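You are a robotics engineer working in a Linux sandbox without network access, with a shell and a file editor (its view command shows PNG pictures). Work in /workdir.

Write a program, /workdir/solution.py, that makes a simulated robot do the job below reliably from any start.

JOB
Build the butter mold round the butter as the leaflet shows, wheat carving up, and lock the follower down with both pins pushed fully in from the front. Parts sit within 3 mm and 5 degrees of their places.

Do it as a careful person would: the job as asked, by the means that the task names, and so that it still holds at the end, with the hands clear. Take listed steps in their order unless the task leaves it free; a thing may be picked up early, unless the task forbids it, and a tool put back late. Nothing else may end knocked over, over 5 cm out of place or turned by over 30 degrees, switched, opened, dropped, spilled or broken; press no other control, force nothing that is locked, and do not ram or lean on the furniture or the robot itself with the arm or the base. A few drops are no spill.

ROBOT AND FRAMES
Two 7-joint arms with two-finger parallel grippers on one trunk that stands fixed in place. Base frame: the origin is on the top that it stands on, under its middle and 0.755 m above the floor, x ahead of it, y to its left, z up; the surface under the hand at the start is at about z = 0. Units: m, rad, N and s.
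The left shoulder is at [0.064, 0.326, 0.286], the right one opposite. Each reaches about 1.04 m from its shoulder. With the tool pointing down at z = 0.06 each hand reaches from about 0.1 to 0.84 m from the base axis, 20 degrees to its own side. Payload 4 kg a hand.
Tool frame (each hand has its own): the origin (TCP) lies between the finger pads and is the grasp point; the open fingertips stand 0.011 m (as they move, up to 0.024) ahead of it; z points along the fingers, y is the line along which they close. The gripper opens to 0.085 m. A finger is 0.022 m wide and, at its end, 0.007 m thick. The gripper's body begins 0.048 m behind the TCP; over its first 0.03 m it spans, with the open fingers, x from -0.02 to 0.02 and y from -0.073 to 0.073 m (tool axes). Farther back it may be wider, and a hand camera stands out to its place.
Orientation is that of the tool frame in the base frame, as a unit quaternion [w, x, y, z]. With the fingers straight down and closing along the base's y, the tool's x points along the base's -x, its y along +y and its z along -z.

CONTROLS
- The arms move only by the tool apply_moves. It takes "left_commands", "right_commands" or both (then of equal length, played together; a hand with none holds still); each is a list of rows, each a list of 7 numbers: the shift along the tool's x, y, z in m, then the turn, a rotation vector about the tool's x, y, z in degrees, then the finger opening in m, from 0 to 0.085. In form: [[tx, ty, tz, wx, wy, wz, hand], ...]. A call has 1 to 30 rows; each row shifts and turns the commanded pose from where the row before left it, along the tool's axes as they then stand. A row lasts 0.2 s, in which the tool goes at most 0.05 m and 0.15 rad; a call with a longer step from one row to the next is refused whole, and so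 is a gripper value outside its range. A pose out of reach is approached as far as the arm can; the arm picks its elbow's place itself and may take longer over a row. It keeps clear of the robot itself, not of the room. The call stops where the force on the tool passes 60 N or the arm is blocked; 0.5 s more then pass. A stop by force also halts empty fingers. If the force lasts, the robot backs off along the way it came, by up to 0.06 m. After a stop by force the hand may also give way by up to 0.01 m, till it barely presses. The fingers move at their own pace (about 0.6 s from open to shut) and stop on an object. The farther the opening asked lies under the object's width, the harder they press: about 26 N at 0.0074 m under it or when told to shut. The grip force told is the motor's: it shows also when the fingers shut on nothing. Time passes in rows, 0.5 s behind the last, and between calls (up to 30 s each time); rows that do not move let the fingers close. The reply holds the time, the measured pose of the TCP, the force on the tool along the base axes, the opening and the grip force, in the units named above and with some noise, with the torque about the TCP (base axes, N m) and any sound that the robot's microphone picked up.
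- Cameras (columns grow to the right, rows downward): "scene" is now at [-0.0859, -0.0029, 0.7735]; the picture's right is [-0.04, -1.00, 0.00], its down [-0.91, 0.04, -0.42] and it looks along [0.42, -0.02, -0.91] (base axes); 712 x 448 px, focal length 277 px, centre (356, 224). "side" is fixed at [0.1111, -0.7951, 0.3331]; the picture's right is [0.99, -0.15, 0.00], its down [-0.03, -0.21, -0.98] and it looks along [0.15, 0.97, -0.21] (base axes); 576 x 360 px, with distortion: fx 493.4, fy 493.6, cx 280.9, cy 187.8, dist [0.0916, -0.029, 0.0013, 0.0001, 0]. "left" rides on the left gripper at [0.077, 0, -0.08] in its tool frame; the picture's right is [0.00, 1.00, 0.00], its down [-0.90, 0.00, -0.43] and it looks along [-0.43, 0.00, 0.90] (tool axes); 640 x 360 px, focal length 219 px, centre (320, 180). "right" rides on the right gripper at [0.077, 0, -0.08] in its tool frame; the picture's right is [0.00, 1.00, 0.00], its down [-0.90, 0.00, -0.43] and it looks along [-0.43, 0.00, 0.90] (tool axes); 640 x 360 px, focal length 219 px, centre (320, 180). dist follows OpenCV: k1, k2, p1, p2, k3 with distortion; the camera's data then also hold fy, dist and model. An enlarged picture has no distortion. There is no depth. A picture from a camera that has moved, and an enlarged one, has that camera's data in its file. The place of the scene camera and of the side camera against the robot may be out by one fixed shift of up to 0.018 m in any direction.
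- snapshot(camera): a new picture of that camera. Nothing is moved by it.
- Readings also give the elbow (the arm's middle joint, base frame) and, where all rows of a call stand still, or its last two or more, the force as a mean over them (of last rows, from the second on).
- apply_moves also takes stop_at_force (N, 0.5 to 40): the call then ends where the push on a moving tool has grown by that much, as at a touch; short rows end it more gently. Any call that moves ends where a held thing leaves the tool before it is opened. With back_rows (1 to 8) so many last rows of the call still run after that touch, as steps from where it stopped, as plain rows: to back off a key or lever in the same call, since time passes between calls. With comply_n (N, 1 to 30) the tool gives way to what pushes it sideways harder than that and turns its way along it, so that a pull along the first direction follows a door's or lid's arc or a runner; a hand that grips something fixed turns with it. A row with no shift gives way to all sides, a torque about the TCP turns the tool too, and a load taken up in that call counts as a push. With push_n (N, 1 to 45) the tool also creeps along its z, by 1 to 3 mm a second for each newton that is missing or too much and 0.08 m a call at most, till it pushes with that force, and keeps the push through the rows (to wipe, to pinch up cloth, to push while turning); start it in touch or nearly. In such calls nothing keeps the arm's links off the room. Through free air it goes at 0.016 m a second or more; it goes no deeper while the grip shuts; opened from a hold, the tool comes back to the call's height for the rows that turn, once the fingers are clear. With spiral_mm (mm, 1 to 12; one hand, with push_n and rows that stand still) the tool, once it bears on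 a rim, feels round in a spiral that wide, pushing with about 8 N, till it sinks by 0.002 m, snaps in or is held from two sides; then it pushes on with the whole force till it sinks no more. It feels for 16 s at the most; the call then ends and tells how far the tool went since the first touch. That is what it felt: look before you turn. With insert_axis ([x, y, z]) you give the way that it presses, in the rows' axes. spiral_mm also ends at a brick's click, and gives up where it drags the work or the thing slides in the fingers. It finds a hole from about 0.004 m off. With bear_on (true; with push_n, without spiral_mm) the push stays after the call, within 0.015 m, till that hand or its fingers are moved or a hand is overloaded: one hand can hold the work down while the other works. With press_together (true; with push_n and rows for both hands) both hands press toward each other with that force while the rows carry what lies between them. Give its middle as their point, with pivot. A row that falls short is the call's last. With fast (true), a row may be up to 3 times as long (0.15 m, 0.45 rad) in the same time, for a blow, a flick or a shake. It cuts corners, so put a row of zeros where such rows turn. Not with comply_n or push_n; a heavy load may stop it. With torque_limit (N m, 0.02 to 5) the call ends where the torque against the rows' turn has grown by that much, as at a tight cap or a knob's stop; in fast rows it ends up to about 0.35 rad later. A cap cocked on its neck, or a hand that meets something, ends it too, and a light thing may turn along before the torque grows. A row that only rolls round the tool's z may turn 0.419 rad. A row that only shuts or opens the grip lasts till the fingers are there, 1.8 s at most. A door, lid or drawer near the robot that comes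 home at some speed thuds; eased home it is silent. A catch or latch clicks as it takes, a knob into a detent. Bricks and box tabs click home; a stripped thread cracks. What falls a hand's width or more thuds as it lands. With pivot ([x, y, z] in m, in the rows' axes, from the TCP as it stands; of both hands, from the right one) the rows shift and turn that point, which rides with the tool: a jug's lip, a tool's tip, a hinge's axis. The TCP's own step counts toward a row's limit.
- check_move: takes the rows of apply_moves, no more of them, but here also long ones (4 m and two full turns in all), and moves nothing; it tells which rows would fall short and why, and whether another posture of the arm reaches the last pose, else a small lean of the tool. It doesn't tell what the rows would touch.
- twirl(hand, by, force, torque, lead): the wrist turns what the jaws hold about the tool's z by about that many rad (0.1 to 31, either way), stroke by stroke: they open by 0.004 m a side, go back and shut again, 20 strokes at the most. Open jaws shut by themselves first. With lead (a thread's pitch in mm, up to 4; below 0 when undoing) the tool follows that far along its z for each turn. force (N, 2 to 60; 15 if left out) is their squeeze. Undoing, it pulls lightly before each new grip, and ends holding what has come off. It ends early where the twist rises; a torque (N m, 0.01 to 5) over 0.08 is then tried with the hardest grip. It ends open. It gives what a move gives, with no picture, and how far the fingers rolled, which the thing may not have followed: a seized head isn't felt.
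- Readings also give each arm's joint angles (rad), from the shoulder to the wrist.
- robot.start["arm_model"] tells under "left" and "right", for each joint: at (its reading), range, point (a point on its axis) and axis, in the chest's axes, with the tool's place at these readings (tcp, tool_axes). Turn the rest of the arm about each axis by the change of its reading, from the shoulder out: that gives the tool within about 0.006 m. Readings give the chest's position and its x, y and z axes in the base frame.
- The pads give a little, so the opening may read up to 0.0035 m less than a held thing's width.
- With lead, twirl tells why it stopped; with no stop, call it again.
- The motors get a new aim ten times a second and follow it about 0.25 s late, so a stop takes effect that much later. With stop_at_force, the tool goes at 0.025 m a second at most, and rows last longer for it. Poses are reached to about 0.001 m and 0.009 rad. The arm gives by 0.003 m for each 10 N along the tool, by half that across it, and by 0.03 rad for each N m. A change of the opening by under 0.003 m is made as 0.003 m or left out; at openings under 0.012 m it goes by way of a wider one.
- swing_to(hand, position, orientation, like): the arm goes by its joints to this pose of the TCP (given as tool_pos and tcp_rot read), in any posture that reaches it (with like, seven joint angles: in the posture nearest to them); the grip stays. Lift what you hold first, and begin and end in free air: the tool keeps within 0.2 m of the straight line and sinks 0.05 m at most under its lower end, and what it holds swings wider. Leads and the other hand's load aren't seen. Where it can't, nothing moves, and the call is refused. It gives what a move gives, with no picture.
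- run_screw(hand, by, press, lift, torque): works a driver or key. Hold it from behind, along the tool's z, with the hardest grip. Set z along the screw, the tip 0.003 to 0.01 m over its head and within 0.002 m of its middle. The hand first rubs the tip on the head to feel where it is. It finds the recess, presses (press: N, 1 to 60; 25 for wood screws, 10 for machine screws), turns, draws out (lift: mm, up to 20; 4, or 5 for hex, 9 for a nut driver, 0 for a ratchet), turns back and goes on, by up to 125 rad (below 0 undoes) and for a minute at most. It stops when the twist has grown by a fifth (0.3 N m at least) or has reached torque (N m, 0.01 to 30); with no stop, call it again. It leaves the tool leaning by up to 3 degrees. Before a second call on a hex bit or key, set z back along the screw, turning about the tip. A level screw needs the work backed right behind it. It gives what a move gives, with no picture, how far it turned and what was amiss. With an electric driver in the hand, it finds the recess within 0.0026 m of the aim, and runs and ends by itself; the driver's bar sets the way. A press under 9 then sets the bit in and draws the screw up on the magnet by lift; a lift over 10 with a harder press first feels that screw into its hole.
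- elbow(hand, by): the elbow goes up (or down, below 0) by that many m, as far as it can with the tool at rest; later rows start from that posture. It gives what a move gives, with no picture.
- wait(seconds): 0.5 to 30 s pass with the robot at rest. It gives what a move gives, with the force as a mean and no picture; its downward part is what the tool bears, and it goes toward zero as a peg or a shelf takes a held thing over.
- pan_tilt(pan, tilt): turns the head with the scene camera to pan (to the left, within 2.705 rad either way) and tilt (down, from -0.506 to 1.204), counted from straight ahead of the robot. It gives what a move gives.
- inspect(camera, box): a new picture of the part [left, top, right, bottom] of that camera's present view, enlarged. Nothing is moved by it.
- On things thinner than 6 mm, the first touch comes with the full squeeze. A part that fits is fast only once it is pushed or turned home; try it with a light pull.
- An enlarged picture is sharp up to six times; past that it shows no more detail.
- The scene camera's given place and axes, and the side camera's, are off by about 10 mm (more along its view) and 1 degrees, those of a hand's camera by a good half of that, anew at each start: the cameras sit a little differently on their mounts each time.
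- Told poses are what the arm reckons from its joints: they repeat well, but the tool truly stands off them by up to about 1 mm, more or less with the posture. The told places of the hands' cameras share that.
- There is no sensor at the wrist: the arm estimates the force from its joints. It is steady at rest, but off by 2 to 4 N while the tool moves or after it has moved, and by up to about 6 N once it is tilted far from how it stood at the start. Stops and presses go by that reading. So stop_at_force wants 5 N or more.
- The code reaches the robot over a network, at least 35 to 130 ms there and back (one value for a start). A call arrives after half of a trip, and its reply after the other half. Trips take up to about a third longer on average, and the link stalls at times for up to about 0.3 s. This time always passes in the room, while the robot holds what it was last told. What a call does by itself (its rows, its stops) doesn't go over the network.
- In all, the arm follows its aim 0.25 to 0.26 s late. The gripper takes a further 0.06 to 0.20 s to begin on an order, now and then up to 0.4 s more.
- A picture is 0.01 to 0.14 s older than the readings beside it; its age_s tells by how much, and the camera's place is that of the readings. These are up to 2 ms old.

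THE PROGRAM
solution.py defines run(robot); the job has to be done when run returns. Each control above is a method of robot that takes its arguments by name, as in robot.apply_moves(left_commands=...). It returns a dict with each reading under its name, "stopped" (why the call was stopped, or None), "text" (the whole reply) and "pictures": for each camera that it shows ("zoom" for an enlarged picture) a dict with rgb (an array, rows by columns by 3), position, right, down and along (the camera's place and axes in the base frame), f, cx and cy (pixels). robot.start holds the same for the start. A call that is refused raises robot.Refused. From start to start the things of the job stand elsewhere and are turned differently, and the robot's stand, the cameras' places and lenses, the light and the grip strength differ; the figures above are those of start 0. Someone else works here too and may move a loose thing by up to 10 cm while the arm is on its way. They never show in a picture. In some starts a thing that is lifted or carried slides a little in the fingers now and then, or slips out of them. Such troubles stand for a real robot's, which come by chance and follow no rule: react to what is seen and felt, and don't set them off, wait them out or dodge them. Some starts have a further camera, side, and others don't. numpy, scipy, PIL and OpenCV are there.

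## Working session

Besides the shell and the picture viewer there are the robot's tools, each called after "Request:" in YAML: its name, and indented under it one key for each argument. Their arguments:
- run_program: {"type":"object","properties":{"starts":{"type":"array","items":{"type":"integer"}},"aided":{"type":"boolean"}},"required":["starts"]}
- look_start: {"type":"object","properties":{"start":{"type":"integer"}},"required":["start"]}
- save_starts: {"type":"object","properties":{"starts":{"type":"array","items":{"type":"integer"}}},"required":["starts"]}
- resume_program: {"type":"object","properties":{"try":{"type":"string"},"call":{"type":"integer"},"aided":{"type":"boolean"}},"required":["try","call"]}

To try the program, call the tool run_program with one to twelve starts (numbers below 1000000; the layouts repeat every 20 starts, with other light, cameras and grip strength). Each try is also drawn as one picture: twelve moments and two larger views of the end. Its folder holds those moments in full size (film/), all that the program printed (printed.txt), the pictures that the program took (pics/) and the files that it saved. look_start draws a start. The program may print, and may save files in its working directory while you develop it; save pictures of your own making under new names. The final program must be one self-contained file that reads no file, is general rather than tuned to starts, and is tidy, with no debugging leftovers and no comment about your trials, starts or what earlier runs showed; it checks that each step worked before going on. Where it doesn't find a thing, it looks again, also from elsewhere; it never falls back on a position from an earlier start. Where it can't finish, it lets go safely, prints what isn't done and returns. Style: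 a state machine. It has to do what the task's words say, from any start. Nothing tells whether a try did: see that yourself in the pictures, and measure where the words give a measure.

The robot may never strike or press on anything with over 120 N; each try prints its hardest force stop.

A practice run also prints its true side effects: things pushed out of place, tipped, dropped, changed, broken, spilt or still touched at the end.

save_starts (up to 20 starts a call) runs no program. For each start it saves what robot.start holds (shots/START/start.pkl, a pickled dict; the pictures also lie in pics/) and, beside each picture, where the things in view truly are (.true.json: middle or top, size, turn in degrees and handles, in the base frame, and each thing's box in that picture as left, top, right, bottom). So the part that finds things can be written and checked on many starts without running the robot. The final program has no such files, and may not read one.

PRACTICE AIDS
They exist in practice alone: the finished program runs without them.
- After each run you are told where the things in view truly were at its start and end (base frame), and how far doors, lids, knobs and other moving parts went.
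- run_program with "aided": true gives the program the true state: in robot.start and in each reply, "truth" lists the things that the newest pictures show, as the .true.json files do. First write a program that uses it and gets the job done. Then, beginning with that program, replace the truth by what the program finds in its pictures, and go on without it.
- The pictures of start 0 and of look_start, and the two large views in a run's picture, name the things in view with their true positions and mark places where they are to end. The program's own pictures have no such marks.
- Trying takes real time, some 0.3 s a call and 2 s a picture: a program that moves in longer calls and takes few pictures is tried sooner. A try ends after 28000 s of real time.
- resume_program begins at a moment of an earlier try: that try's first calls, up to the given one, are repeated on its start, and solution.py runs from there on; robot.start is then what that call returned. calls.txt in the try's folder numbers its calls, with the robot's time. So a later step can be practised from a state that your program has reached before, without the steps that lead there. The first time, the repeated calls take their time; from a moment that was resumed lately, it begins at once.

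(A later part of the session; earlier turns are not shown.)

```bash
cd /workdir; cp -r src src_v6; cat src/e_job.py | sed -n 1,470p
```

```text
# ---------------------------------------------------------------- finding things

WORK_MIDDLE, WORK_EXTENT = (0.28, 0.0), (0.22, 0.47)
SURE = 0.5              # the belief from which a thing counts as seen
LOOSE = spread(8, 8, 8, 6, 6, 6)
FIXED = np.zeros(6)


@dataclass(eq=False)
class Part:
    kind: Kind
    pose: np.ndarray
    surveyed: bool = False

    @property
    def solid(self):
        return self.pose, self.kind.shape.bulk

    @property
    def corners(self):
        return apply(self.pose, self.kind.shape.corners)

    @property
    def extent(self):
        return np.array([self.corners.min(0), self.corners.max(0)])

    @property
    def middle(self):
        return self.extent.mean(0)

    def in_sight(self, view, solids):
        return view.shows(apply(self.pose, self.kind.shape.core), solids).mean() > 0.5

    def sunk_in(self, solids):
        """Whether much of the part would lie within other things."""
        points = apply(self.pose, self.kind.shape.core[::9])
        return np.mean([clearance(point[None], solids) < 0 for point in points]) >= 0.2

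    def covers(self, other):
        """Whether the other's middle lies on this part, as seen from above."""
        return clearance(np.array([[*other.middle[:2], self.middle[2]]]), [self.solid]) < 10 * MM


def around(points, margin):
    """The corners of a box that holds the points with a margin."""
    return cloud(np.stack([points.min(0) - margin, points.max(0) + margin], -1)[None], 10.0)


def levelled(pose, height):
    """The pose set upright at a height, with its x turned away from the robot."""
    yaw = np.degrees(np.arctan2(pose[1, 0], pose[0, 0]))
    return shift(*pose[:2, 3], height) @ turn('z', (yaw + 90) % 180 - 90)


def best_fit(kind, guesses, views, doubt, reach, solids=(), rating=belief):
    """Fit a part from each guess; gives the belief and the pose of the best fit."""
    poses = [fit(kind.shape, guess, views, doubt, reach, solids) for guess in guesses]
    return surest((rating(kind.shape, kind.tint, pose, views, solids), pose) for pose in poses)


def surest(fits):
    return max(fits, key=lambda found: found[0])


def loose_fit(kind, guesses, views, doubt, reach, solids):
    """The best fit of a part that lies about."""
    sure, pose = best_fit(kind, guesses, views, doubt, reach, solids, lone_belief)
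    return sure, rolled_level(pose) if kind is PIN else pose


def staying_level(pose, any_height):
    """The doubt about a part that lies level like this."""
    plumb = np.abs(pose[2, :3]) > 0.5
    return LOOSE * np.r_[~plumb | any_height, plumb]


def righted(kind, pose):
    """The pose tipped about the part's middle until one of its axes stands plumb."""
    axis = pose[:3, np.abs(pose[2, :3]).argmax()]
    tipping = np.cross(axis * np.sign(axis[2]), UP)
    middle = shift(*Part(kind, pose).middle)
    return middle @ twist(np.r_[0, 0, 0, unit(tipping) * np.arcsin(np.linalg.norm(tipping))]) @ inv(middle) @ pose


def resting_fit(kind, guesses, views, reach, solids):
    """Fit a part from nearby. A small tilt hardly shows, so it counts as level unless a tilt fits clearly better."""
    if kind is PIN:
        return loose_fit(kind, guesses, views, LOOSE, reach, solids)
    upright = [righted(kind, guess) for guess in guesses]
    level = surest(loose_fit(kind, [pose], views, staying_level(pose, True), reach, solids) for pose in upright)
    leaning = [*guesses, *(level[1] @ turn(axis, degrees) for degrees in (10, -10) for axis in 'xy')]
    tilted = loose_fit(kind, leaning, views, LOOSE, reach, solids)
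    clearly = tilted[0] > level[0] + 0.04 and apart(tilted[1], righted(kind, tilted[1]))[1] > 6.5
    return tilted if clearly else level


def held_fit(kind, pose, tool, views, solids):
    """Fit a part that may have slid in the fingers, or tipped between them."""
    def tipped(pivot, axes, most, step):
        turns = [turn(axis, degrees) for axis in axes for degrees in range(-most, most + 1, step)]
        return [pose @ pivot @ tipping @ inv(pivot) for tipping in turns]

    slid = [shift(z=-slide * MM) @ pose for slide in range(-4, 29, 4)]
    slid += [shift(*side * MM * tool[:3, 0]) @ pose for side in (5, -5)]
    if kind is PIN:
        from_side = len(views) > 1
        guesses = tipped(shift(kind.grip.offsets[0] * MM), 'y', 32, 4) + slid if from_side else slid
        views = [view.yellows(kind.tint) for view in views]
        return best_fit(kind, guesses, views, spread(3, 1, 4, 0, 5 * from_side, 1), 4 * MM, solids)
    if kind is FOLLOWER:
        guesses = tipped(shift(z=43 * MM), 'xy', 24, 6) + slid
        return best_fit(kind, guesses, views, spread(2, 2, 4, 4, 4, 4), 4 * MM, solids)
    doubt = spread(3, 0.5, 4, 0.5, 4, 0.5)
    sure, found = best_fit(kind, [pose], views, doubt, 4 * MM, solids)
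    if sure < 0.8 or apart(found, pose)[0] > 2 * MM:
        sure, found = best_fit(kind, slid, views, doubt, 4 * MM, solids)
    if sure < 0.7:
        guesses = [found, *tipped(shift(*apply(inv(pose) @ tool, [0, 0, 0.011])), 'y', 88, 8)]
        sure, found = best_fit(kind, guesses, views, doubt, 4 * MM, solids)
    return sure, found


def seated_fit(kind, goal, others, views, doubt, solids):
    """Fit a part at its goal or at other likely poses; a pin, anywhere on its way in."""
    if kind is PIN:
        others, doubt = [goal @ shift(-out * MM) for out in range(4, 45, 4)], spread(4, 1, 1, 0, 1, 1)
    return best_fit(kind, [goal, *others], views, doubt, 3.5 * MM, solids)


def blank(kind, pose, views, solids):
    """Whether the part is the block, and its upper face lacks the wheat: dark marks that lie askew to the grain."""
    if kind is not BLOCK:
        return False
    face = apply(pose, np.stack(np.meshgrid(np.arange(-38, 39), np.arange(-17, 18), [12]), -1)[:, :, 0] * MM)
    marks = []
    for view in views:
        light = np.log(view.sample(view.project(face)).mean(-1) + 0.02).astype(np.float32)
        dark = cv2.morphologyEx(light, cv2.MORPH_BLACKHAT, np.ones((1, 9)))
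        marks += list(dark.ravel()[view.shows(face.reshape(-1, 3), [*solids, (pose, BLOCK_SHAPE.boxes)])] > 0.1)
    return len(marks) > 500 and np.mean(marks) < 0.1


def free_fit(kind, near, views, slab, solids):
    """Fit a part that may lie any way up, at a pose or somewhere near it."""
    def evidence(found):
        return found[0] * sum(len(view.outline(kind.shape, found[1], solids)[0]) for view in views) ** 0.5

    guesses = [Part(kind, near)]
    for pose in hunt(kind.shape, kind.tint, views, guesses[0].middle, apply(slab, BOARD_CORNERS), solids):
        part = Part(kind, pose)
        if len(guesses) < 9 and all(cdist(part.corners, other.corners).min(1).max() > 9 * MM for other in guesses):
            guesses += [part, Part(kind, flipped(kind, pose))]
    for view in views[:2]:
        level = search(kind, view, guesses[0].middle, (0.12, 0.12), [BOARD_TOP, 0.0], solids, 2)
        guesses += [Part(kind, pose) for _, pose in level[:2]]
    sure, pose = max((loose_fit(kind, [part.pose], views, LOOSE, 7 * MM, solids) for part in guesses), key=evidence)
    if kind in (BLOCK, BUTTER) and pose[2, 2] < 0:
        pose = flipped(kind, pose)
    return sure, flipped(kind, pose) if blank(kind, pose, views, solids) else pose


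def search(kind, view, middle, extent, grounds, solids=(), count=5):
    """Parts of a kind lying around a middle, on one of the ground heights: (belief, pose), the surest first."""
    found = []
    for ground, rest in itertools.product(grounds, kind.rests):
        for place in spot(view, rest.plan, ground + rest.top, kind.tint, middle, extent, count):
            guesses = [place @ shift(z=ground) @ pose for pose in rest.poses]
            doubt = LOOSE if kind in (PIN, SLAB) else staying_level(guesses[0], False)
            sure, pose = loose_fit(kind, guesses, [view], doubt, 6 * MM, solids)
            if sure > SURE and not Part(kind, pose).sunk_in(solids):
                found.append((sure, pose))
    return sorted(found, key=lambda item: -item[0])


def sight_slab(view, middle, extent):
    """The slab's pose as a camera sees it that may sit nearer or further off than told; None if it isn't seen."""
    found = []
    for error in (0, 12, -12, 24, -24, 36, -36):
        found += search(SLAB, view, middle, extent, [BOARD_TOP + error * MM], count=3)
        if found and surest(found)[0] > 0.8:
            break
    return surest(found)[1] if found else None


def hand_eye(views, sightings):
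    """A camera's correction on its mount, and the slab's pose, from the slab as seen in each view."""
    def unpack(values):
        return twist(values[:6]), levelled(sightings[0], SLAB_TOP) @ twist([*values[6:8], 0, 0, 0, values[8]])

    def misses(values):
        mount, slab = unpack(values)
        seen = [untwist(inv(slab) @ view.pose @ mount @ inv(view.pose) @ pose) for view, pose in zip(views, sightings)]
        return np.r_[np.ravel(seen / spread(1, 1, 1, 1, 1, 0.5)), values[:6] / spread(6, 6, 12, 1, 1, 1)]

    return unpack(least_squares(misses, np.zeros(9), loss='soft_l1').x)


# ---------------------------------------------------------------- the job

@dataclass(eq=False)
class Grasp:
    cost: float
    name: tuple             # tells this way of taking the part from the others
    arm: Arm
    grip: Grip
    variant: np.ndarray     # the turn of the part that leaves its look unchanged, under which it is taken
    hold: np.ndarray        # the tool's pose in the part's axes
    back: np.ndarray        # the side from which the tool comes, in the part's axes
    place: np.ndarray       # where the part is let go, in the slab's axes


def choices(kind):
    """The turns under which a part may be taken, and the hand's leans and yaws on it; each with its cost."""
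    if kind is PIN:
        turns = [(lean, yaw, abs(lean) * 0.015 + (yaw == 0) * 0.4) for lean in (0, 20, 35, 45, -20) for yaw in (180, 0)]
        return [(turn('x', roll), abs(roll) * 0.015) for roll in (0, 25, -25)], turns
    turns = [(lean, 0, abs(lean) * 0.03) for lean in (0, 20, -20, 35, -35)]
    return [(np.eye(4), 0), (HALF_TURN, 0)], turns + [(0, 90, 0.18)] * (kind is FOLLOWER)


class GiveUp(Exception):
    pass


class Job:
    """The state machine: each state is a method that returns the next state."""

    TRIES = 10

    def __init__(self, robot):
        self.rig = Rig(robot)
        self.slab = None            # the pose of the slab's top
        self.placed = {}            # the steps done: their parts' poses in the slab's axes
        self.mold = SLAB            # the look of the slab with these parts
        self.loose = []             # the parts known to lie about
        self.stands = []            # the emptied racks and cradles
        self.mistaken = []          # what looked like a part from afar only
        self.rechecked = []         # the steps that were gone back to
        self.step = self.part = self.grasp = self.holding = None
        self.tries, self.failed_grasps = 0, []

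    def run(self):
        state = self.prepare
        try:
            while state:
                state = state()
        except (GiveUp, self.rig.robot.Refused) as reason:
            self.give_up(reason)

    # ------------------------------------------------------------ what is where

    def parts(self):
        """Everything known to stand there, but for the part at hand."""
        built = [Part(step.kind, self.slab @ pose) for step, pose in self.placed.items()]
        return [Part(SLAB, self.slab), *built, *(part for part in self.loose if part is not self.part)]

    def solids(self):
        return [part.solid for part in self.parts()]

    def obstacles(self):
        return [*self.solids(), *self.stands, (shift(self.slab[0, 3]), FENCE)]

    def skyline(self, start, end, margin=0.13):
        """The height of the tallest thing near the way from one pose to another."""
        way = np.linspace(start[:2, 3], end[:2, 3], 20)
        corners = np.vstack([part.corners for part in [*self.parts(), *self.loose]])
        near = np.linalg.norm(corners[:, None, :2] - way, axis=-1).min(1) < margin
        return corners[near, 2].max(initial=SLAB_TOP)

    def way(self, start, end, hanging=0.025):
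        """Waypoints over everything, for a tool with something hanging that far below it."""
        return route(start, end, self.skyline(start, end) + hanging + 0.03)

    def park(self, *arms):
        for arm in arms:
            arm.park(self.skyline(arm.aim, arm.parking) + 0.06 if self.slab is not None else 0.3)

    def work_area(self):
        return around(np.array([[*WORK_MIDDLE, 0.04]]), np.array([*WORK_EXTENT, 0.04]))

    def other_views(self):
        """Pictures from elsewhere, for when the scene camera doesn't show a thing."""
        yield self.rig.scene.look()
        for arm in self.rig.arms:
            for x, y in ((0.26, 0.26), (0.30, 0.05), (0.24, -0.16)):
                tool = shift(x, y * arm.side, 0.24) @ turn('z', 180) @ DOWN
                if arm.reaches(*route(arm.aim, tool, 0.24)) and arm.travel(*route(arm.aim, tool, 0.24)):
                    yield arm.camera.look()
            self.park(arm)

    def before_mold(self):
        """The solids that may hide some of the mold."""
        return [part.solid for part in {*self.loose, self.part} if part]

    def measure_mold(self, view):
        """Follow the mold, which stands loose, in a picture of the working hand. Tells whether it was seen."""
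        doubt, solids = spread(3, 3, 0.7, 0.1, 0.1, 1), self.before_mold()
        sure, pose = best_fit(self.mold, [self.slab], [view], doubt, 5 * MM, solids)
        if sure < 0.7:
            for _, found in search(self.mold, view, self.slab[:3, 3], (0.12, 0.12), [BOARD_TOP], solids)[:1]:
                sure, pose = best_fit(self.mold, [self.slab, levelled(found, SLAB_TOP)], [view], doubt, 5 * MM, solids)
        if sure > SURE:
            self.slab = pose
        return sure > SURE

    def align(self, view):
        """Correct a picture's pose by the mold in it. Tells whether the mold is where it was."""
        fit(self.mold.shape, self.slab, [view], FIXED, 4 * MM, self.before_mold(), spread(2, 2, 2, 0.15, 0.15, 0.15))
        return support(self.mold.shape, self.slab, [view], self.before_mold()) > 0.6

    def both_views(self, arm):
        """The mold and the part at hand, seen by the working hand and from the side by the other."""
        own = arm.camera.look()
        self.measure_mold(own)
        corners = np.vstack([Part(SLAB, self.slab).corners, around(self.part.corners, 0.01)])
        side = self.rig.other(arm).camera.look(corners)
        return [own, side] if self.align(side) else [own]

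    def watch(self, arm):
        """Bring a hand to where its camera looks at the mold from the side."""
        middle = self.slab[:3, 3] + [-0.03 if self.step.kind is PIN else 0, 0, 0.05]
        for x, y, z in ((0.12, 0.33, 0.23), (0.16, 0.38, 0.25), (0.06, 0.40, 0.27)):
            tool = arm.camera.facing(middle + [x, y * arm.side, z], middle)
            if apart(arm.aim, tool)[0] < 0.02 or (arm.reaches(tool) and arm.travel(tool)):
                return

    def overlook(self, arm):
        """Bring a hand upright over the mold, its camera on another side each time."""
        pin = self.step.kind is PIN
        height = max(0.16, self.skyline(arm.aim, self.slab, 0.08) + 0.05, self.part.corners[:, 2].max() + 0.05)
        ahead = 0 if pin else heading(arm.aim)
        for yaw in (90 * arm.side, -90 * arm.side, 180) if pin else (0, 90, -90):
            tool = shift(self.slab[0, 3] - 0.025 * pin, self.slab[1, 3], height) @ turn('z', ahead + yaw) @ DOWN
            way = at_height(arm.aim, max(arm.aim[2, 3], height)), tool
            if arm.reaches(*way):
                arm.travel(*way)
                yield

    # ------------------------------------------------------------ states: getting ready

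    def prepare(self):
        self.rig.turn_head(0.0, 1.13)
        self.park(*self.rig.arms)
        return self.find_slab

    def find_slab(self):
        scene_view = self.rig.scene.look(self.work_area())
        for view in itertools.chain([scene_view], self.other_views()):
            if (pose := sight_slab(view, WORK_MIDDLE, WORK_EXTENT)) is not None:
                self.slab = levelled(pose, SLAB_TOP)
                break
        else:
            raise GiveUp('the slab was not found')
        for arm in self.rig.arms:
            self.park(self.rig.other(arm))
            if not any(self.calibrate(arm) for _ in range(3)):
                raise GiveUp(f'the {arm.name} camera does not show the slab')
        self.park(*self.rig.arms)
        self.calibrate_scene()
        return self.next_step

    def calibrate(self, arm):
        """Learn how a hand's camera sits, by looking at the slab from all sides."""
        arm.camera.mount, views, sightings = np.eye(4), [], []
        ahead = arm.azimuth(self.slab @ DOWN) + 180 * arm.side
        for y, z, yaw in ((0.06, 0.19, 0), (0, 0.19, 130), (0, 0.16, 45),
                          (0, 0.19, -45), (0, 0.16, -130), (-0.06, 0.18, 0)):
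            tool = shift(self.slab[0, 3], self.slab[1, 3] + y * arm.side, z) @ turn('z', ahead + yaw * arm.side) @ DOWN
            arm.travel(*route(arm.aim, tool, z))
            view = arm.camera.look()
            if (pose := sight_slab(view, self.slab[:3, 3], (0.06, 0.06))) is not None:
                views.append(view)
                sightings.append(pose if (inv(levelled(pose, 0)) @ pose)[0, 0] > 0 else pose @ HALF_TURN)
                self.slab = levelled(pose, SLAB_TOP)
        if len(views) < 4:
            return False
        mount, slab = hand_eye(views, sightings)
        told = views[0].pose
        for view in views:
            view.pose = view.pose @ mount
        self.slab = fit(SLAB_SHAPE, slab, views, spread(3, 3, 0, 0, 0, 1), 3 * MM,
                        mount_doubt=spread(3, 3, 3, 0.5, 0.5, 0.5))
        arm.camera.mount = inv(told) @ views[0].pose
        arm.camera.learn_grey(self.slab, views)
        return support(SLAB_SHAPE, self.slab, views) > 0.7

    def calibrate_scene(self):
        view = self.rig.scene.look(self.work_area())
        told = view.pose
        if (pose := sight_slab(view, self.slab[:3, 3], (0.06, 0.06))) is not None:
            view.pose = shift(*self.slab[:3, 3] - pose[:3, 3]) @ told
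            fit(SLAB_SHAPE, self.slab, [view], FIXED, 4 * MM, mount_doubt=spread(12, 12, 15, 0.8, 0.8, 0.8))
            self.rig.scene.mount = inv(told) @ view.pose
            self.rig.scene.learn_grey(self.slab, [view])

    # ------------------------------------------------------------ states: fetching a part

    def next_step(self):
        self.step = next((step for step in STEPS if step not in self.placed), None)
        self.part, self.tries, self.failed_grasps = None, 0, []
        return self.find_part if self.step else self.finish

    def count_try(self):
        self.tries += 1
        if self.tries > self.TRIES:
            raise GiveUp(f'{self.step.name} could not be found or put in')

    def find_part(self):
        self.park(*self.rig.arms)
        self.part, kind = None, self.step.kind
        later = {step.kind for step in STEPS[STEPS.index(self.step):] if step in self.placed}
        if later & {LONG, PIN} - {kind}:
            raise GiveUp(f'{self.step.name} has not stayed in its place, and other parts lock it')
        if self.tries and self.back_to_displaced():
            return self.check
        view = self.rig.scene.look(self.work_area())
        self.loose = [part for part in self.loose if self.still_there(part, view)]
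        for other in dict.fromkeys(step.kind for step in STEPS if step.kind is not PIN or kind is PIN or self.tries):
            self.take_stock(other, view, [BOARD_TOP])
        for view in itertools.chain([view], self.other_views()):
            if not self.candidates():
                self.take_stock(kind, view, [BOARD_TOP, 0.0, SLAB_TOP])
            if self.candidates():
                return self.plan_grasp
        self.count_try()
        self.part, self.mistaken = Part(kind, self.slab @ shift(0.035, 0.2 * (self.tries % 3 - 1))), []
        return self.survey

    def survey(self):
        """Look all round the place where the part at hand was last, as it isn't there or lies in some odd way."""
        self.park(*self.rig.arms)
        kind, middle, views = self.step.kind, self.part.middle, []
        self.loose = [part for part in self.loose if part is not self.part]
        arm = min(self.rig.arms, key=lambda arm: abs(np.linalg.norm(middle[:2] - arm.shoulder[:2]) - 0.45))
        ahead = arm.azimuth(shift(*middle) @ DOWN)
        for yaw in (45, 135, 225, 315):
            tool = shift(*middle[:2], 0.2) @ turn('z', ahead + yaw * arm.side) @ DOWN @ shift(0.05)
            way = route(arm.aim, shift(x=max(0.0, 0.17 - tool[0, 3])) @ tool, 0.2)
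            if arm.reaches(*way) and arm.travel(*way):
                views.append(arm.camera.look())
        slid_out = [(self.slab @ pose @ shift(-0.018), PIN_SHAPE.bulk) for step, pose in self.placed.items()
                    if step.kind is PIN]
        solids = self.solids() + slid_out
        sure, pose = free_fit(kind, self.part.pose, views, self.slab, solids) if len(views) > 1 else (0.0, None)
        if sure < SURE:
            self.mistaken.append(self.part)
            return self.find_part
        self.part = Part(kind, pose, surveyed=True)
        self.loose = [part for part in self.loose if not (part.kind is kind and part.covers(self.part))]
        if state := self.judge():
            return state
        self.loose.append(self.part)
        return self.find_part

    def candidates(self):
        """The parts that would do for this step, the nearest to the mold first."""
        return sorted((part for part in self.loose if part.kind is self.step.kind),
                      key=lambda part: np.linalg.norm(part.middle - self.slab[:3, 3]))

    def still_there(self, part, view):
        solids = [other.solid for other in self.parts() if other is not part]
        if (part.surveyed and part.kind is self.step.kind) or not part.in_sight(view, solids):
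            return True
        sure, pose = best_fit(part.kind, [part.pose], [view], spread(4, 4, 2, 1, 1, 2), 4 * MM, solids)
        return sure > SURE and apart(pose, part.pose)[0] < 7 * MM

    def take_stock(self, kind, view, grounds):
        """Add the parts of a kind that a picture shows and that aren't known yet."""
```

```bash
cd /workdir; sed -n 470,915p src/e_job.py
```

```text
        """Add the parts of a kind that a picture shows and that aren't known yet."""
        def missing():
            wanted = sum(step.kind is kind and step not in self.placed for step in STEPS)
            return wanted > sum(part.kind is kind for part in self.loose)

        if missing():
            for _, pose in search(kind, view, WORK_MIDDLE, WORK_EXTENT, grounds, self.solids(), count=8):
                part = Part(kind, pose)
                known = any(other.kind is kind and other.covers(part) for other in self.loose + self.mistaken)
                afloat = part.corners[:, 2].min() > SLAB_TOP - 8 * MM and not Part(SLAB, self.slab).covers(part)
                if missing() and part.in_sight(view, self.solids()) and not afloat and not known:
                    self.loose.append(part)

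    def room(self, points, obstacles):
        """How far the points of a hand at the part keep from the obstacles; not at all if they touch the ground."""
        ground = min(self.part.corners[:, 2].min(), BOARD_TOP)
        return clearance(points, obstacles) if points[:, 2].min() > ground + 1 * MM else -np.inf

    def hand_room(self, tool):
        return self.room(apply(tool, cloud(hand_boxes(self.grasp.grip.opening), 0.008)), self.obstacles())

    def grasps(self, arms, grip, beside=()):
        """The ways to take the part at hand in that grip and put it in its place."""
        variants, turns = choices(self.step.kind)
        obstacles, hand = self.obstacles(), cloud(hand_boxes(grip.opening), 0.008)
        for offset, tips, (lean, yaw, turn_cost) in itertools.product(grip.offsets, grip.tips, turns):
            hold = grip.hold(offset, tips, lean, yaw)
            hold_cost = turn_cost + abs(offset) * 0.01 + 1.2 * grip.tips.index(tips) + 3 * (1 - self.part.pose[2, 2])
            points = apply(hold, hand)
            places = self.places(points, obstacles)
            for v, (variant, variant_cost) in enumerate(variants):
                source = self.part.pose @ variant
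                taking = self.room(apply(source, points), [*obstacles, *beside])
                for (place, putting), arm in itertools.product(places, arms):
                    room, tools = min(taking, putting), (source @ hold, self.slab @ place @ hold)
                    ease = min(arm.ease(shift(z=z) @ tool) for tool in tools for z in (0, 0.08))
                    if room > -1 * MM and ease > -0.4:
                        winding = abs(arm.winding(tools[0]) - arm.winding(tools[1]))
                        cost = hold_cost + variant_cost + 0.001 * winding - ease - 250 * min(room, 4 * MM)
                        yield Grasp(cost, (arm.name, offset, lean, yaw, v), arm, grip, variant, hold, UP, place)

    def places(self, points, obstacles):
        """Where the part may be let go, each with the room for the hand's points; a pin as far in as they allow."""
        def rooms(places):
            return [(place, clearance(apply(self.slab @ place, points), obstacles)) for place in places]

        if self.step.kind is not PIN:
            return rooms([self.step.place, self.step.place @ HALF_TURN])
        short_of_home = rooms(shift(-out * MM) @ self.step.place for out in range(8, 20, 2))
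        return [(place, room) for place, room in short_of_home if room > 1.5 * MM][:1]

    def rescues(self):
        """The ways to take the part at hand where it lies awkwardly: with less slack, or to hand it over."""
        kind, obstacles = self.step.kind, [*self.obstacles(), self.part.solid]
        for grasp in self.grasps(self.rig.arms, replace(kind.grip, slack=0.004)):
            yield replace(grasp, cost=grasp.cost + 1)
        for g, grip in enumerate(kind.rescues):
            hand = cloud(hand_boxes(grip.opening), 0.008)
            for offset, tips, lean, yaw in itertools.product(grip.offsets, grip.tips, (0, 20, -20, 45, -45), (0, 180)):
                hold = grip.hold(offset, tips, lean, yaw)
                for variant in kind.twins:
                    tool = self.part.pose @ variant @ hold
                    room = self.room(apply(tool, hand), obstacles) if tool[2, 2] < -0.65 else -np.inf
                    for arm in self.rig.arms if room > 0 else ():
                        taking = min(arm.ease(shift(z=z) @ tool) for z in (0, 0.08))
                        cost = (3 + abs(lean) * 0.02 + abs(offset) * 0.01 + 0.6 * (grip.tips.index(tips) + g)
                                + 2 * (1 + tool[2, 2]) - 400 * min(room, 5 * MM))
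                        name = arm.name, offset, g
                        for ease, meeting in self.meetings(arm, grip, hold):
                            if (ease := min(ease, taking)) > -0.4:
                                yield Grasp(cost - ease, name, arm, grip, variant, hold, -hold[:3, 2], meeting)

    def meetings(self, giver, grip, hold):
        """Places for handing the part over, with the two hands leaning alike; each with its ease."""
        usual, taker, side = self.step.kind.grip, self.rig.other(giver), grip.axes[:3, 2]
        across, up = unit(side - UP), unit(side + UP + 1e-3 * grip.axes[:3, 0])
        tipped = turn('z', 90 - 90 * giver.side) @ frame(rotation=[np.cross(across, up), across, up])
        for x, yaw in itertools.product((0.33, 0.39), (0, 25, -25, 45, -45)):
            pose = shift(x, np.clip(self.part.middle[1], -0.18, 0.18), 0.19) @ turn('z', yaw) @ tipped
            taking = max(taker.ease(pose @ usual.hold(0, usual.tips[0], 0, turned)) for turned in (0, 180))
            yield min(giver.ease(pose @ hold), taking) - 0.005 * abs(yaw), inv(self.slab) @ pose

    def choose(self, grasps, way):
        """Settle on a grasp for which the arm reaches all the way: one of the best, else of a sample of the rest."""
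        ranked = sorted(grasps, key=lambda grasp: grasp.cost + 0.7 * self.failed_grasps.count(grasp.name))
        for self.grasp in ranked[:15] + ranked[15::len(ranked) // 60 + 1]:
            if self.grasp.arm.reaches(*way()):
                return True
        return False

    def plan_grasp(self):
        def whole_way():
            viewpoint, tool = self.viewpoint(), self.taking()
            return [*self.way(self.grasp.arm.aim, viewpoint), at_height(self.taking(0.04), viewpoint[2, 3]), tool,
                    *self.carrying(tool), *self.lining_up()]

        self.count_try()
        self.park(*self.rig.arms)
        for self.part in self.candidates():
            rescues = self.rescues() if self.part.surveyed else ()
            if self.choose([*self.grasps(self.rig.arms, self.step.kind.grip), *rescues], whole_way):
                return self.approach
            if not self.part.surveyed:
                return self.survey
        self.loose = [part for part in self.loose if part.kind is not self.step.kind]
        return self.find_part

    def taking(self, back=0.0):
        """The tool's pose at the part at hand, or that far back on its way there."""
        return self.part.pose @ self.grasp.variant @ shift(*back * self.grasp.back) @ self.grasp.hold

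    def handing(self):
        return self.grasp.grip in self.step.kind.rescues

    def viewpoint(self):
        """A pose for a first look at the part at hand, from a little to the side."""
        tool = self.taking(0.09)
        over = at_height(tool, max(self.skyline(tool, tool) + 0.055, tool[2, 3]))
        aside = [shift(*0.05 * side * unit(tool[:3, 1] * [1, 1, 0])) @ over for side in (1, -1)]
        return max(aside, key=lambda pose: self.grasp.arm.ease(pose) + 8 * min(pose[0, 3], 0.25) - 2 * abs(pose[1, 3]))

    def lining_up(self):
        """The tool's poses with the part lined up before its place, and in its place."""
        end = self.slab @ self.grasp.place @ self.grasp.hold
        if self.handing():
            return [end, end]
        if self.step.kind is PIN:
            return [self.slab @ shift(-PIN_TRAVEL) @ self.step.place @ self.grasp.hold, end]
        return [shift(z=self.step.kind.hover) @ end, end]

    def carrying(self, start):
        """Waypoints for carrying the part from a pose to well over its place."""
        end = shift(z=0.045 if self.step.kind is PIN else 0.03) @ self.lining_up()[0]
        hanging = end[2, 3] - apply(end @ inv(self.grasp.hold), self.step.kind.shape.corners)[:, 2].min()
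        return self.way(start, end, max(hanging, 0.025))

    def approach(self):
        """Look at the part from two sides on the way down to it."""
        arm, part, kind = self.grasp.arm, self.part, self.step.kind
        if not arm.travel(*self.way(arm.aim, self.viewpoint()), opening=self.grasp.grip.opening):
            return self.grasp_failed()
        solids, planned = self.solids(), part.pose
        first = arm.camera.look(around(part.corners, 0.03))
        sure, pose = resting_fit(kind, [planned], [first], 8 * MM, solids)
        found = [] if part.surveyed else search(kind, first, part.middle, (0.03, 0.03), [BOARD_TOP, 0.0], solids, 3)
        if found and found[0][0] > sure + 0.01:
            sure, pose = found[0][0], nearest_twin(kind, found[0][1], planned)
        if sure < SURE:
            return self.survey
        part.pose = pose
        if apart(part.pose, planned)[0] > 0.025 or apart(part.pose, planned)[1] > 25:
            return self.plan_grasp
        overs = [self.taking(back) for back in self.standoff() + np.linspace(0, 0.06, 7)]
        over = next((tool for tool in overs if self.hand_room(tool) > 4 * MM), overs[-1])
        if arm.travel(at_height(over, max(arm.aim[2, 3], over[2, 3])), step=0.02):
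            arm.move(over, step=0.005, guard=10)
        if apart(arm.pose, over)[0] > 4 * MM:
            return self.grasp_failed()
        second = arm.camera.look(around(part.corners, 0.012))
        guesses = [shift(*depth * MM * unit(first.eye - part.middle)) @ part.pose for depth in (0, 5, -5, 10, -10)]
        _, pose = resting_fit(kind, guesses, [first, second], 4 * MM, solids)
        if belief(kind.shape, kind.tint, pose, [second], solids) < SURE or blank(kind, pose, [first, second], solids):
            return self.survey
        part.pose = pose
        return self.take

    def standoff(self):
        """How far back on its way the fingertips are well clear of the part at hand."""
        grasp = self.grasp
        tips = apply(grasp.hold, [0, 0, fingertip(grasp.grip.opening)])
        return max(((self.step.kind.shape.corners - tips) @ grasp.back).max() + 0.012, 0.02)

    def grasp_failed(self):
        self.failed_grasps.append(self.grasp.name)
        return self.survey

    def take(self):
        arm, part, kind = self.grasp.arm, self.part, self.step.kind
        over, tool = self.taking(self.standoff()), self.taking()
        if self.hand_room(tool) < -1.5 * MM:
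            return self.plan_grasp
        if not arm.move(over, tool, step=0.005, guard=7):
            arm.move(over)
            return self.grasp_failed()
        sure, pose = best_fit(kind, [part.pose], [arm.camera.look()], spread(4, 4, 1, 1, 1, 3), 5 * MM, self.solids())
        if sure < 0.7 * SURE or apart(pose, part.pose)[0] > 4 * MM:
            arm.move(over)
            return self.survey
        if kind is BUTTER:
            arm.pinch(kind.grip.width)
        else:
            arm.grip(0.0)
        if not self.holds():
            arm.grip(self.grasp.grip.opening)
            arm.move(over)
            return self.grasp_failed()
        if kind.stand is not None and self.tries == 1:
            self.stands.append((part.pose, kind.stand))
        self.loose.remove(part)
        self.holding, self.mistaken = tool, []
        return self.carry

    def holds(self):
        return self.grasp.arm.holds(self.grasp.grip.width)

    def hand_over(self):
        """Take the part from the hand that holds it out, in the grip for putting it in."""
        given, giver, taker = self.grasp, self.grasp.arm, self.rig.other(self.grasp.arm)
        self.part.pose = giver.pose @ inv(given.hold)
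        grasps = self.grasps([taker], self.step.kind.grip, [giver.solid])
        if self.choose(grasps, lambda: [self.taking(0.09), self.taking()]) and self.close_in(giver):
            giver.grip(given.grip.opening)
            giver.move(giver.aim @ shift(z=-0.06), step=0.015)
            giver.travel(giver.parking)
            self.holding = self.slab @ SPARE_PLACE @ self.grasp.hold
            return self.carry
        taker.travel(taker.aim @ shift(z=-0.07), taker.parking)
        self.grasp = given
        return self.put_back if self.holds() else self.dropped

    def close_in(self, giver):
        """Look at the part in the giver's hand, and grip it. Tells whether the other hand has it."""
        arm, part, views = self.grasp.arm, self.part, [giver.camera.look()]
        for back in (0.09, self.standoff()):
            if not arm.travel(self.taking(back), opening=self.grasp.grip.opening):
                return False
            views.append(arm.camera.look(around(part.corners, 0.02)))
            guesses = [part.pose, *(part.pose @ turn(axis, degrees) for axis in 'xyz' for degrees in (6, -6))]
            sure, part.pose = best_fit(part.kind, guesses, views, LOOSE, 6 * MM)
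            if sure < SURE:
                return False
        if not arm.move(self.taking(self.standoff()), self.taking(), step=0.005, guard=7):
            return False
        arm.grip(0.0)
        if not self.holds():
            arm.grip(self.grasp.grip.opening)
        return self.holds()

    # ------------------------------------------------------------ states: putting it in

    def carry(self):
        arm = self.grasp.arm
        arm.move(shift(z=0.015) @ arm.aim, step=0.008)
        for _ in range(2):
            way = self.carrying(arm.aim)
            if not self.holds() or arm.travel(*way) or apart(arm.pose, way[-1])[0] < 0.02:
                break
            arm.rise(way[0][2, 3])
        if not self.holds():
            return self.dropped
        if apart(arm.pose, way[-1])[0] > 0.03:
            return self.put_back
        if self.handing():
            return self.hand_over
        self.watch(self.rig.other(arm))
        return self.insert

    def dropped(self):
        print(f'{self.step.name} slipped out of the fingers; looking for it')
        arm, self.holding = self.grasp.arm, None
        self.part.pose = arm.pose @ inv(self.grasp.hold)
        arm.move(shift(z=0.03) @ arm.aim, opening=self.grasp.grip.opening)
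        return self.check if np.linalg.norm((self.part.pose - self.slab)[:2, 3]) < 0.07 else self.survey

    def measure_hold(self):
        """See how the part sits in the fingers, where it may have slid. Tells whether it was seen."""
        arm, kind, needed = self.grasp.arm, self.step.kind, SURE
        if kind is BUTTER:      # its soft outline fits wrong poses fairly well, too
            kind, needed = replace(kind, shape=butter_shape(arm.width / MM)), 0.65
        self.part.pose = arm.pose @ inv(self.grasp.hold)
        sure, pose = held_fit(kind, self.part.pose, arm.pose, self.both_views(arm), self.solids())
        if sure > needed:
            self.part.pose, self.grasp.hold = pose, inv(pose) @ arm.pose
        return sure > needed

    def insert(self):
        arm, kind = self.grasp.arm, self.step.kind
        for attempt in range(5):
            if not self.holds():
                return self.dropped
            if not self.measure_hold():
                arm.travel(shift(z=0.01) @ arm.aim)
                continue
            start, end = self.lining_up()
            if self.hand_room(end) < -4 * MM or apart(arm.aim, start)[1] > 35:
                break
            if attempt == 0 or apart(arm.aim, start)[0] > 4 * MM:
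                arm.travel(at_height(start, max(start[2, 3], arm.aim[2, 3])), start, step=0.015)
                if not (self.holds() and self.measure_hold()):
                    continue
                start, end = self.lining_up()
            if (self.slide_in if kind in (FOLLOWER, PIN) else self.lower)(start, end) or not self.holds():
                return self.let_go
            arm.travel(start, step=0.01)
        return self.put_back

    def lower(self, start, end):
        """Lower the part gently; a wall that meets a rim feels round for its groove. Tells whether it got there."""
        arm, kind = self.grasp.arm, self.step.kind
        seat = shift(z=-kind.press) @ end
        arm.move(shift(z=-0.003) @ start, seat, step=0.002, guard=7)
        for radius in (1.5, 2.0, 2.5) if kind in (SHORT, LONG) else ():
            if apart(arm.pose, end)[0] < 2 * MM or not self.holds():
                break
            bearing = at_height(end, arm.pose[2, 3] - 2 * MM)
            around_it = [shift(*point) @ bearing for point in circle(np.zeros(3), UP, radius * MM, 10)]
            arm.move(bearing, *around_it, *around_it[1:], bearing, guard=16)
            arm.move(seat, step=0.002, guard=7)
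        return apart(arm.pose, end)[0] < 2.5 * MM

    def slide_in(self, start, end):
        """Slide in a part that would tip in the fingers at a rim with hardly any force, looking at it on the way."""
        arm, hold, way = self.grasp.arm, self.grasp.hold, unit(end[:3, 3] - start[:3, 3])
        arm.move(shift(*0.003 * way) @ start, shift(*0.018 * way) @ start, step=0.002, guard=7)
        if self.rig.readings['stopped'] or not self.measure_hold() or apart(hold, self.grasp.hold)[1] > 4:
            return False
        arm.move(shift(z=-self.step.kind.press) @ end, step=0.003, guard=7)
        return apart(arm.pose, end)[0] < 2.5 * MM

    def put_back(self):
        """Return the part to where it was taken, to take it anew."""
        arm = self.grasp.arm
        self.failed_grasps.append(self.grasp.name)
        arm.travel(*self.way(arm.aim, shift(z=0.04) @ self.holding, 0.09))
        arm.move(self.holding, step=0.005, guard=7)
        arm.grip(self.grasp.grip.opening)
        self.part.pose, self.holding = arm.pose @ inv(self.grasp.hold), None
        return self.survey

    def let_go(self):
        arm, kind = self.grasp.arm, self.step.kind
        self.part.pose = arm.pose @ inv(self.grasp.hold)
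        arm.grip(self.grasp.grip.opening)
        self.holding = None
        if kind is PIN:
            arm.move(self.slab @ shift(-0.022) @ inv(self.slab) @ arm.aim, step=0.01)
        arm.move(shift(z=0.02) @ arm.aim, step=0.008)
        return self.check

    def check(self):
        """See whether the part that was let go sits in its place; where it doesn't show, look from other sides."""
        arm, kind = self.grasp.arm, self.step.kind
        for _ in self.overlook(arm):
            views = self.both_views(arm)
            goal = nearest_twin(kind, self.slab @ self.step.place, self.part.pose)
            others = [self.part.pose, shift(z=4 * MM) @ goal, shift(z=8 * MM) @ goal]
            sure, pose = seated_fit(kind, goal, others, views, spread(3, 3, 3, 3, 3, 3), self.solids())
            if sure > SURE:
                break
        else:
            return self.survey
        self.part.pose = flipped(kind, pose) if blank(kind, pose, views[:1], self.solids()) else pose
        return self.judge() or self.survey

    def judge(self):
        """The next state, if the part at hand sits in its place or is a pin that sticks out of it."""
        kind, pose = self.step.kind, self.part.pose
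        goal = nearest_twin(kind, self.slab @ self.step.place, pose)
        out = -(inv(goal) @ pose)[0, 3]
        if kind is PIN and 1.2 * MM < out < 60 * MM:
            distance, angle = apart(goal @ shift(-out), pose)
            return self.push_pin if distance < 5 * MM and angle < 8 else None
        distance, angle = apart(goal, pose)
        if distance < 2.5 * MM and angle < 4:
            self.placed[self.step] = inv(self.slab) @ pose
            self.mold = mold_of(self.placed)
            return self.next_step
        return None

    def push_pin(self):
        """Push the pin home with the side of the shut fingers."""
        self.count_try()
        home = self.slab @ self.step.place
        out = (inv(home) @ self.part.pose)[0, 3]
        worker = self.grasp.arm
        for arm, yaw in itertools.product((worker, self.rig.other(worker)), (180, 0)):
            if arm is not self.grasp.arm:
                self.park(worker, arm)
                self.grasp.arm = arm
            fingers = shift(-0.054 - 0.011, 0, fingertip(0.0) - 0.007) @ turn('z', yaw) @ DOWN
            behind, end = home @ shift(out - 0.010) @ fingers, home @ shift(2.5 * MM) @ fingers
            over = at_height(behind, 0.17)
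            there = self.way(arm.aim, over) if arm is not worker else [at_height(arm.aim, 0.17), over]
            if arm.reaches(*there, behind, end):
                arm.travel(*there, opening=0.0)
                if arm.travel(behind, step=0.02):
                    arm.move(end, step=0.0015, guard=6)
                arm.move(behind, over, step=0.02)
                arm.grip(0.03)
                self.watch(self.rig.other(arm))
                return self.check
        raise GiveUp(f'{self.step.name} is out of reach for pushing')

    # ------------------------------------------------------------ states: ending

    def finish(self):
        self.park(*self.rig.arms)
        if self.back_to_displaced():
            return self.check
        print('The mold is built and both pins are in.')
        return None

    def back_to_displaced(self):
        """With the hands clear, look at the walls, follower and pins; go back to the step of one that has moved."""
        view = self.rig.scene.look(around(Part(SLAB, self.slab).corners, 0.05))
        self.align(view)
        built = {step: Part(step.kind, self.slab @ pose) for step, pose in self.placed.items()}
        for step, part in built.items():
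            if step.kind in (BLOCK, BUTTER) or self.rechecked.count(step) > 1:
                continue
            solids = [Part(SLAB, self.slab).solid, *(other.solid for other in built.values() if other is not part)]
            sure, pose = seated_fit(step.kind, part.pose, [], [view], spread(2, 2, 1, 1, 1, 1), solids)
            if sure < SURE or apart(pose, part.pose)[0] > 2.5 * MM:
                del self.placed[step]
                self.step, self.part, self.tries, self.mold = step, part, 0, mold_of(self.placed)
                self.rechecked.append(step)
                return True
        return False

    def give_up(self, reason):
        try:
            if self.holding is not None:
                self.put_back()
            self.park(*self.rig.arms)
        except self.rig.robot.Refused:
            print('The arms could not be moved aside.')
        print(f'Stopped: {reason}. Not done:', ', '.join(step.name for step in STEPS if step not in self.placed))


def rolled_level(pose):
    """The pose of a round thing, rolled about its x so that its y lies level."""
    return pose @ turn('x', np.degrees(np.arctan2(-pose[2, 1], pose[2, 2])))


def flipped(kind, pose):
    """The pose turned upside down, end over end, with the body of the part staying in its place."""
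    return pose @ shift(z=10 * MM if kind is FOLLOWER else Part(kind, np.eye(4)).extent[:, 2].sum()) @ turn('y', 180)


def nearest_twin(kind, pose, other):
    """Of the poses under which a part looks the same, the one nearest to another."""
    return pose if kind is PIN else min((pose, pose @ HALF_TURN), key=lambda twin: apart(twin, other)[1])


def run(robot):
    Job(robot).run()
```

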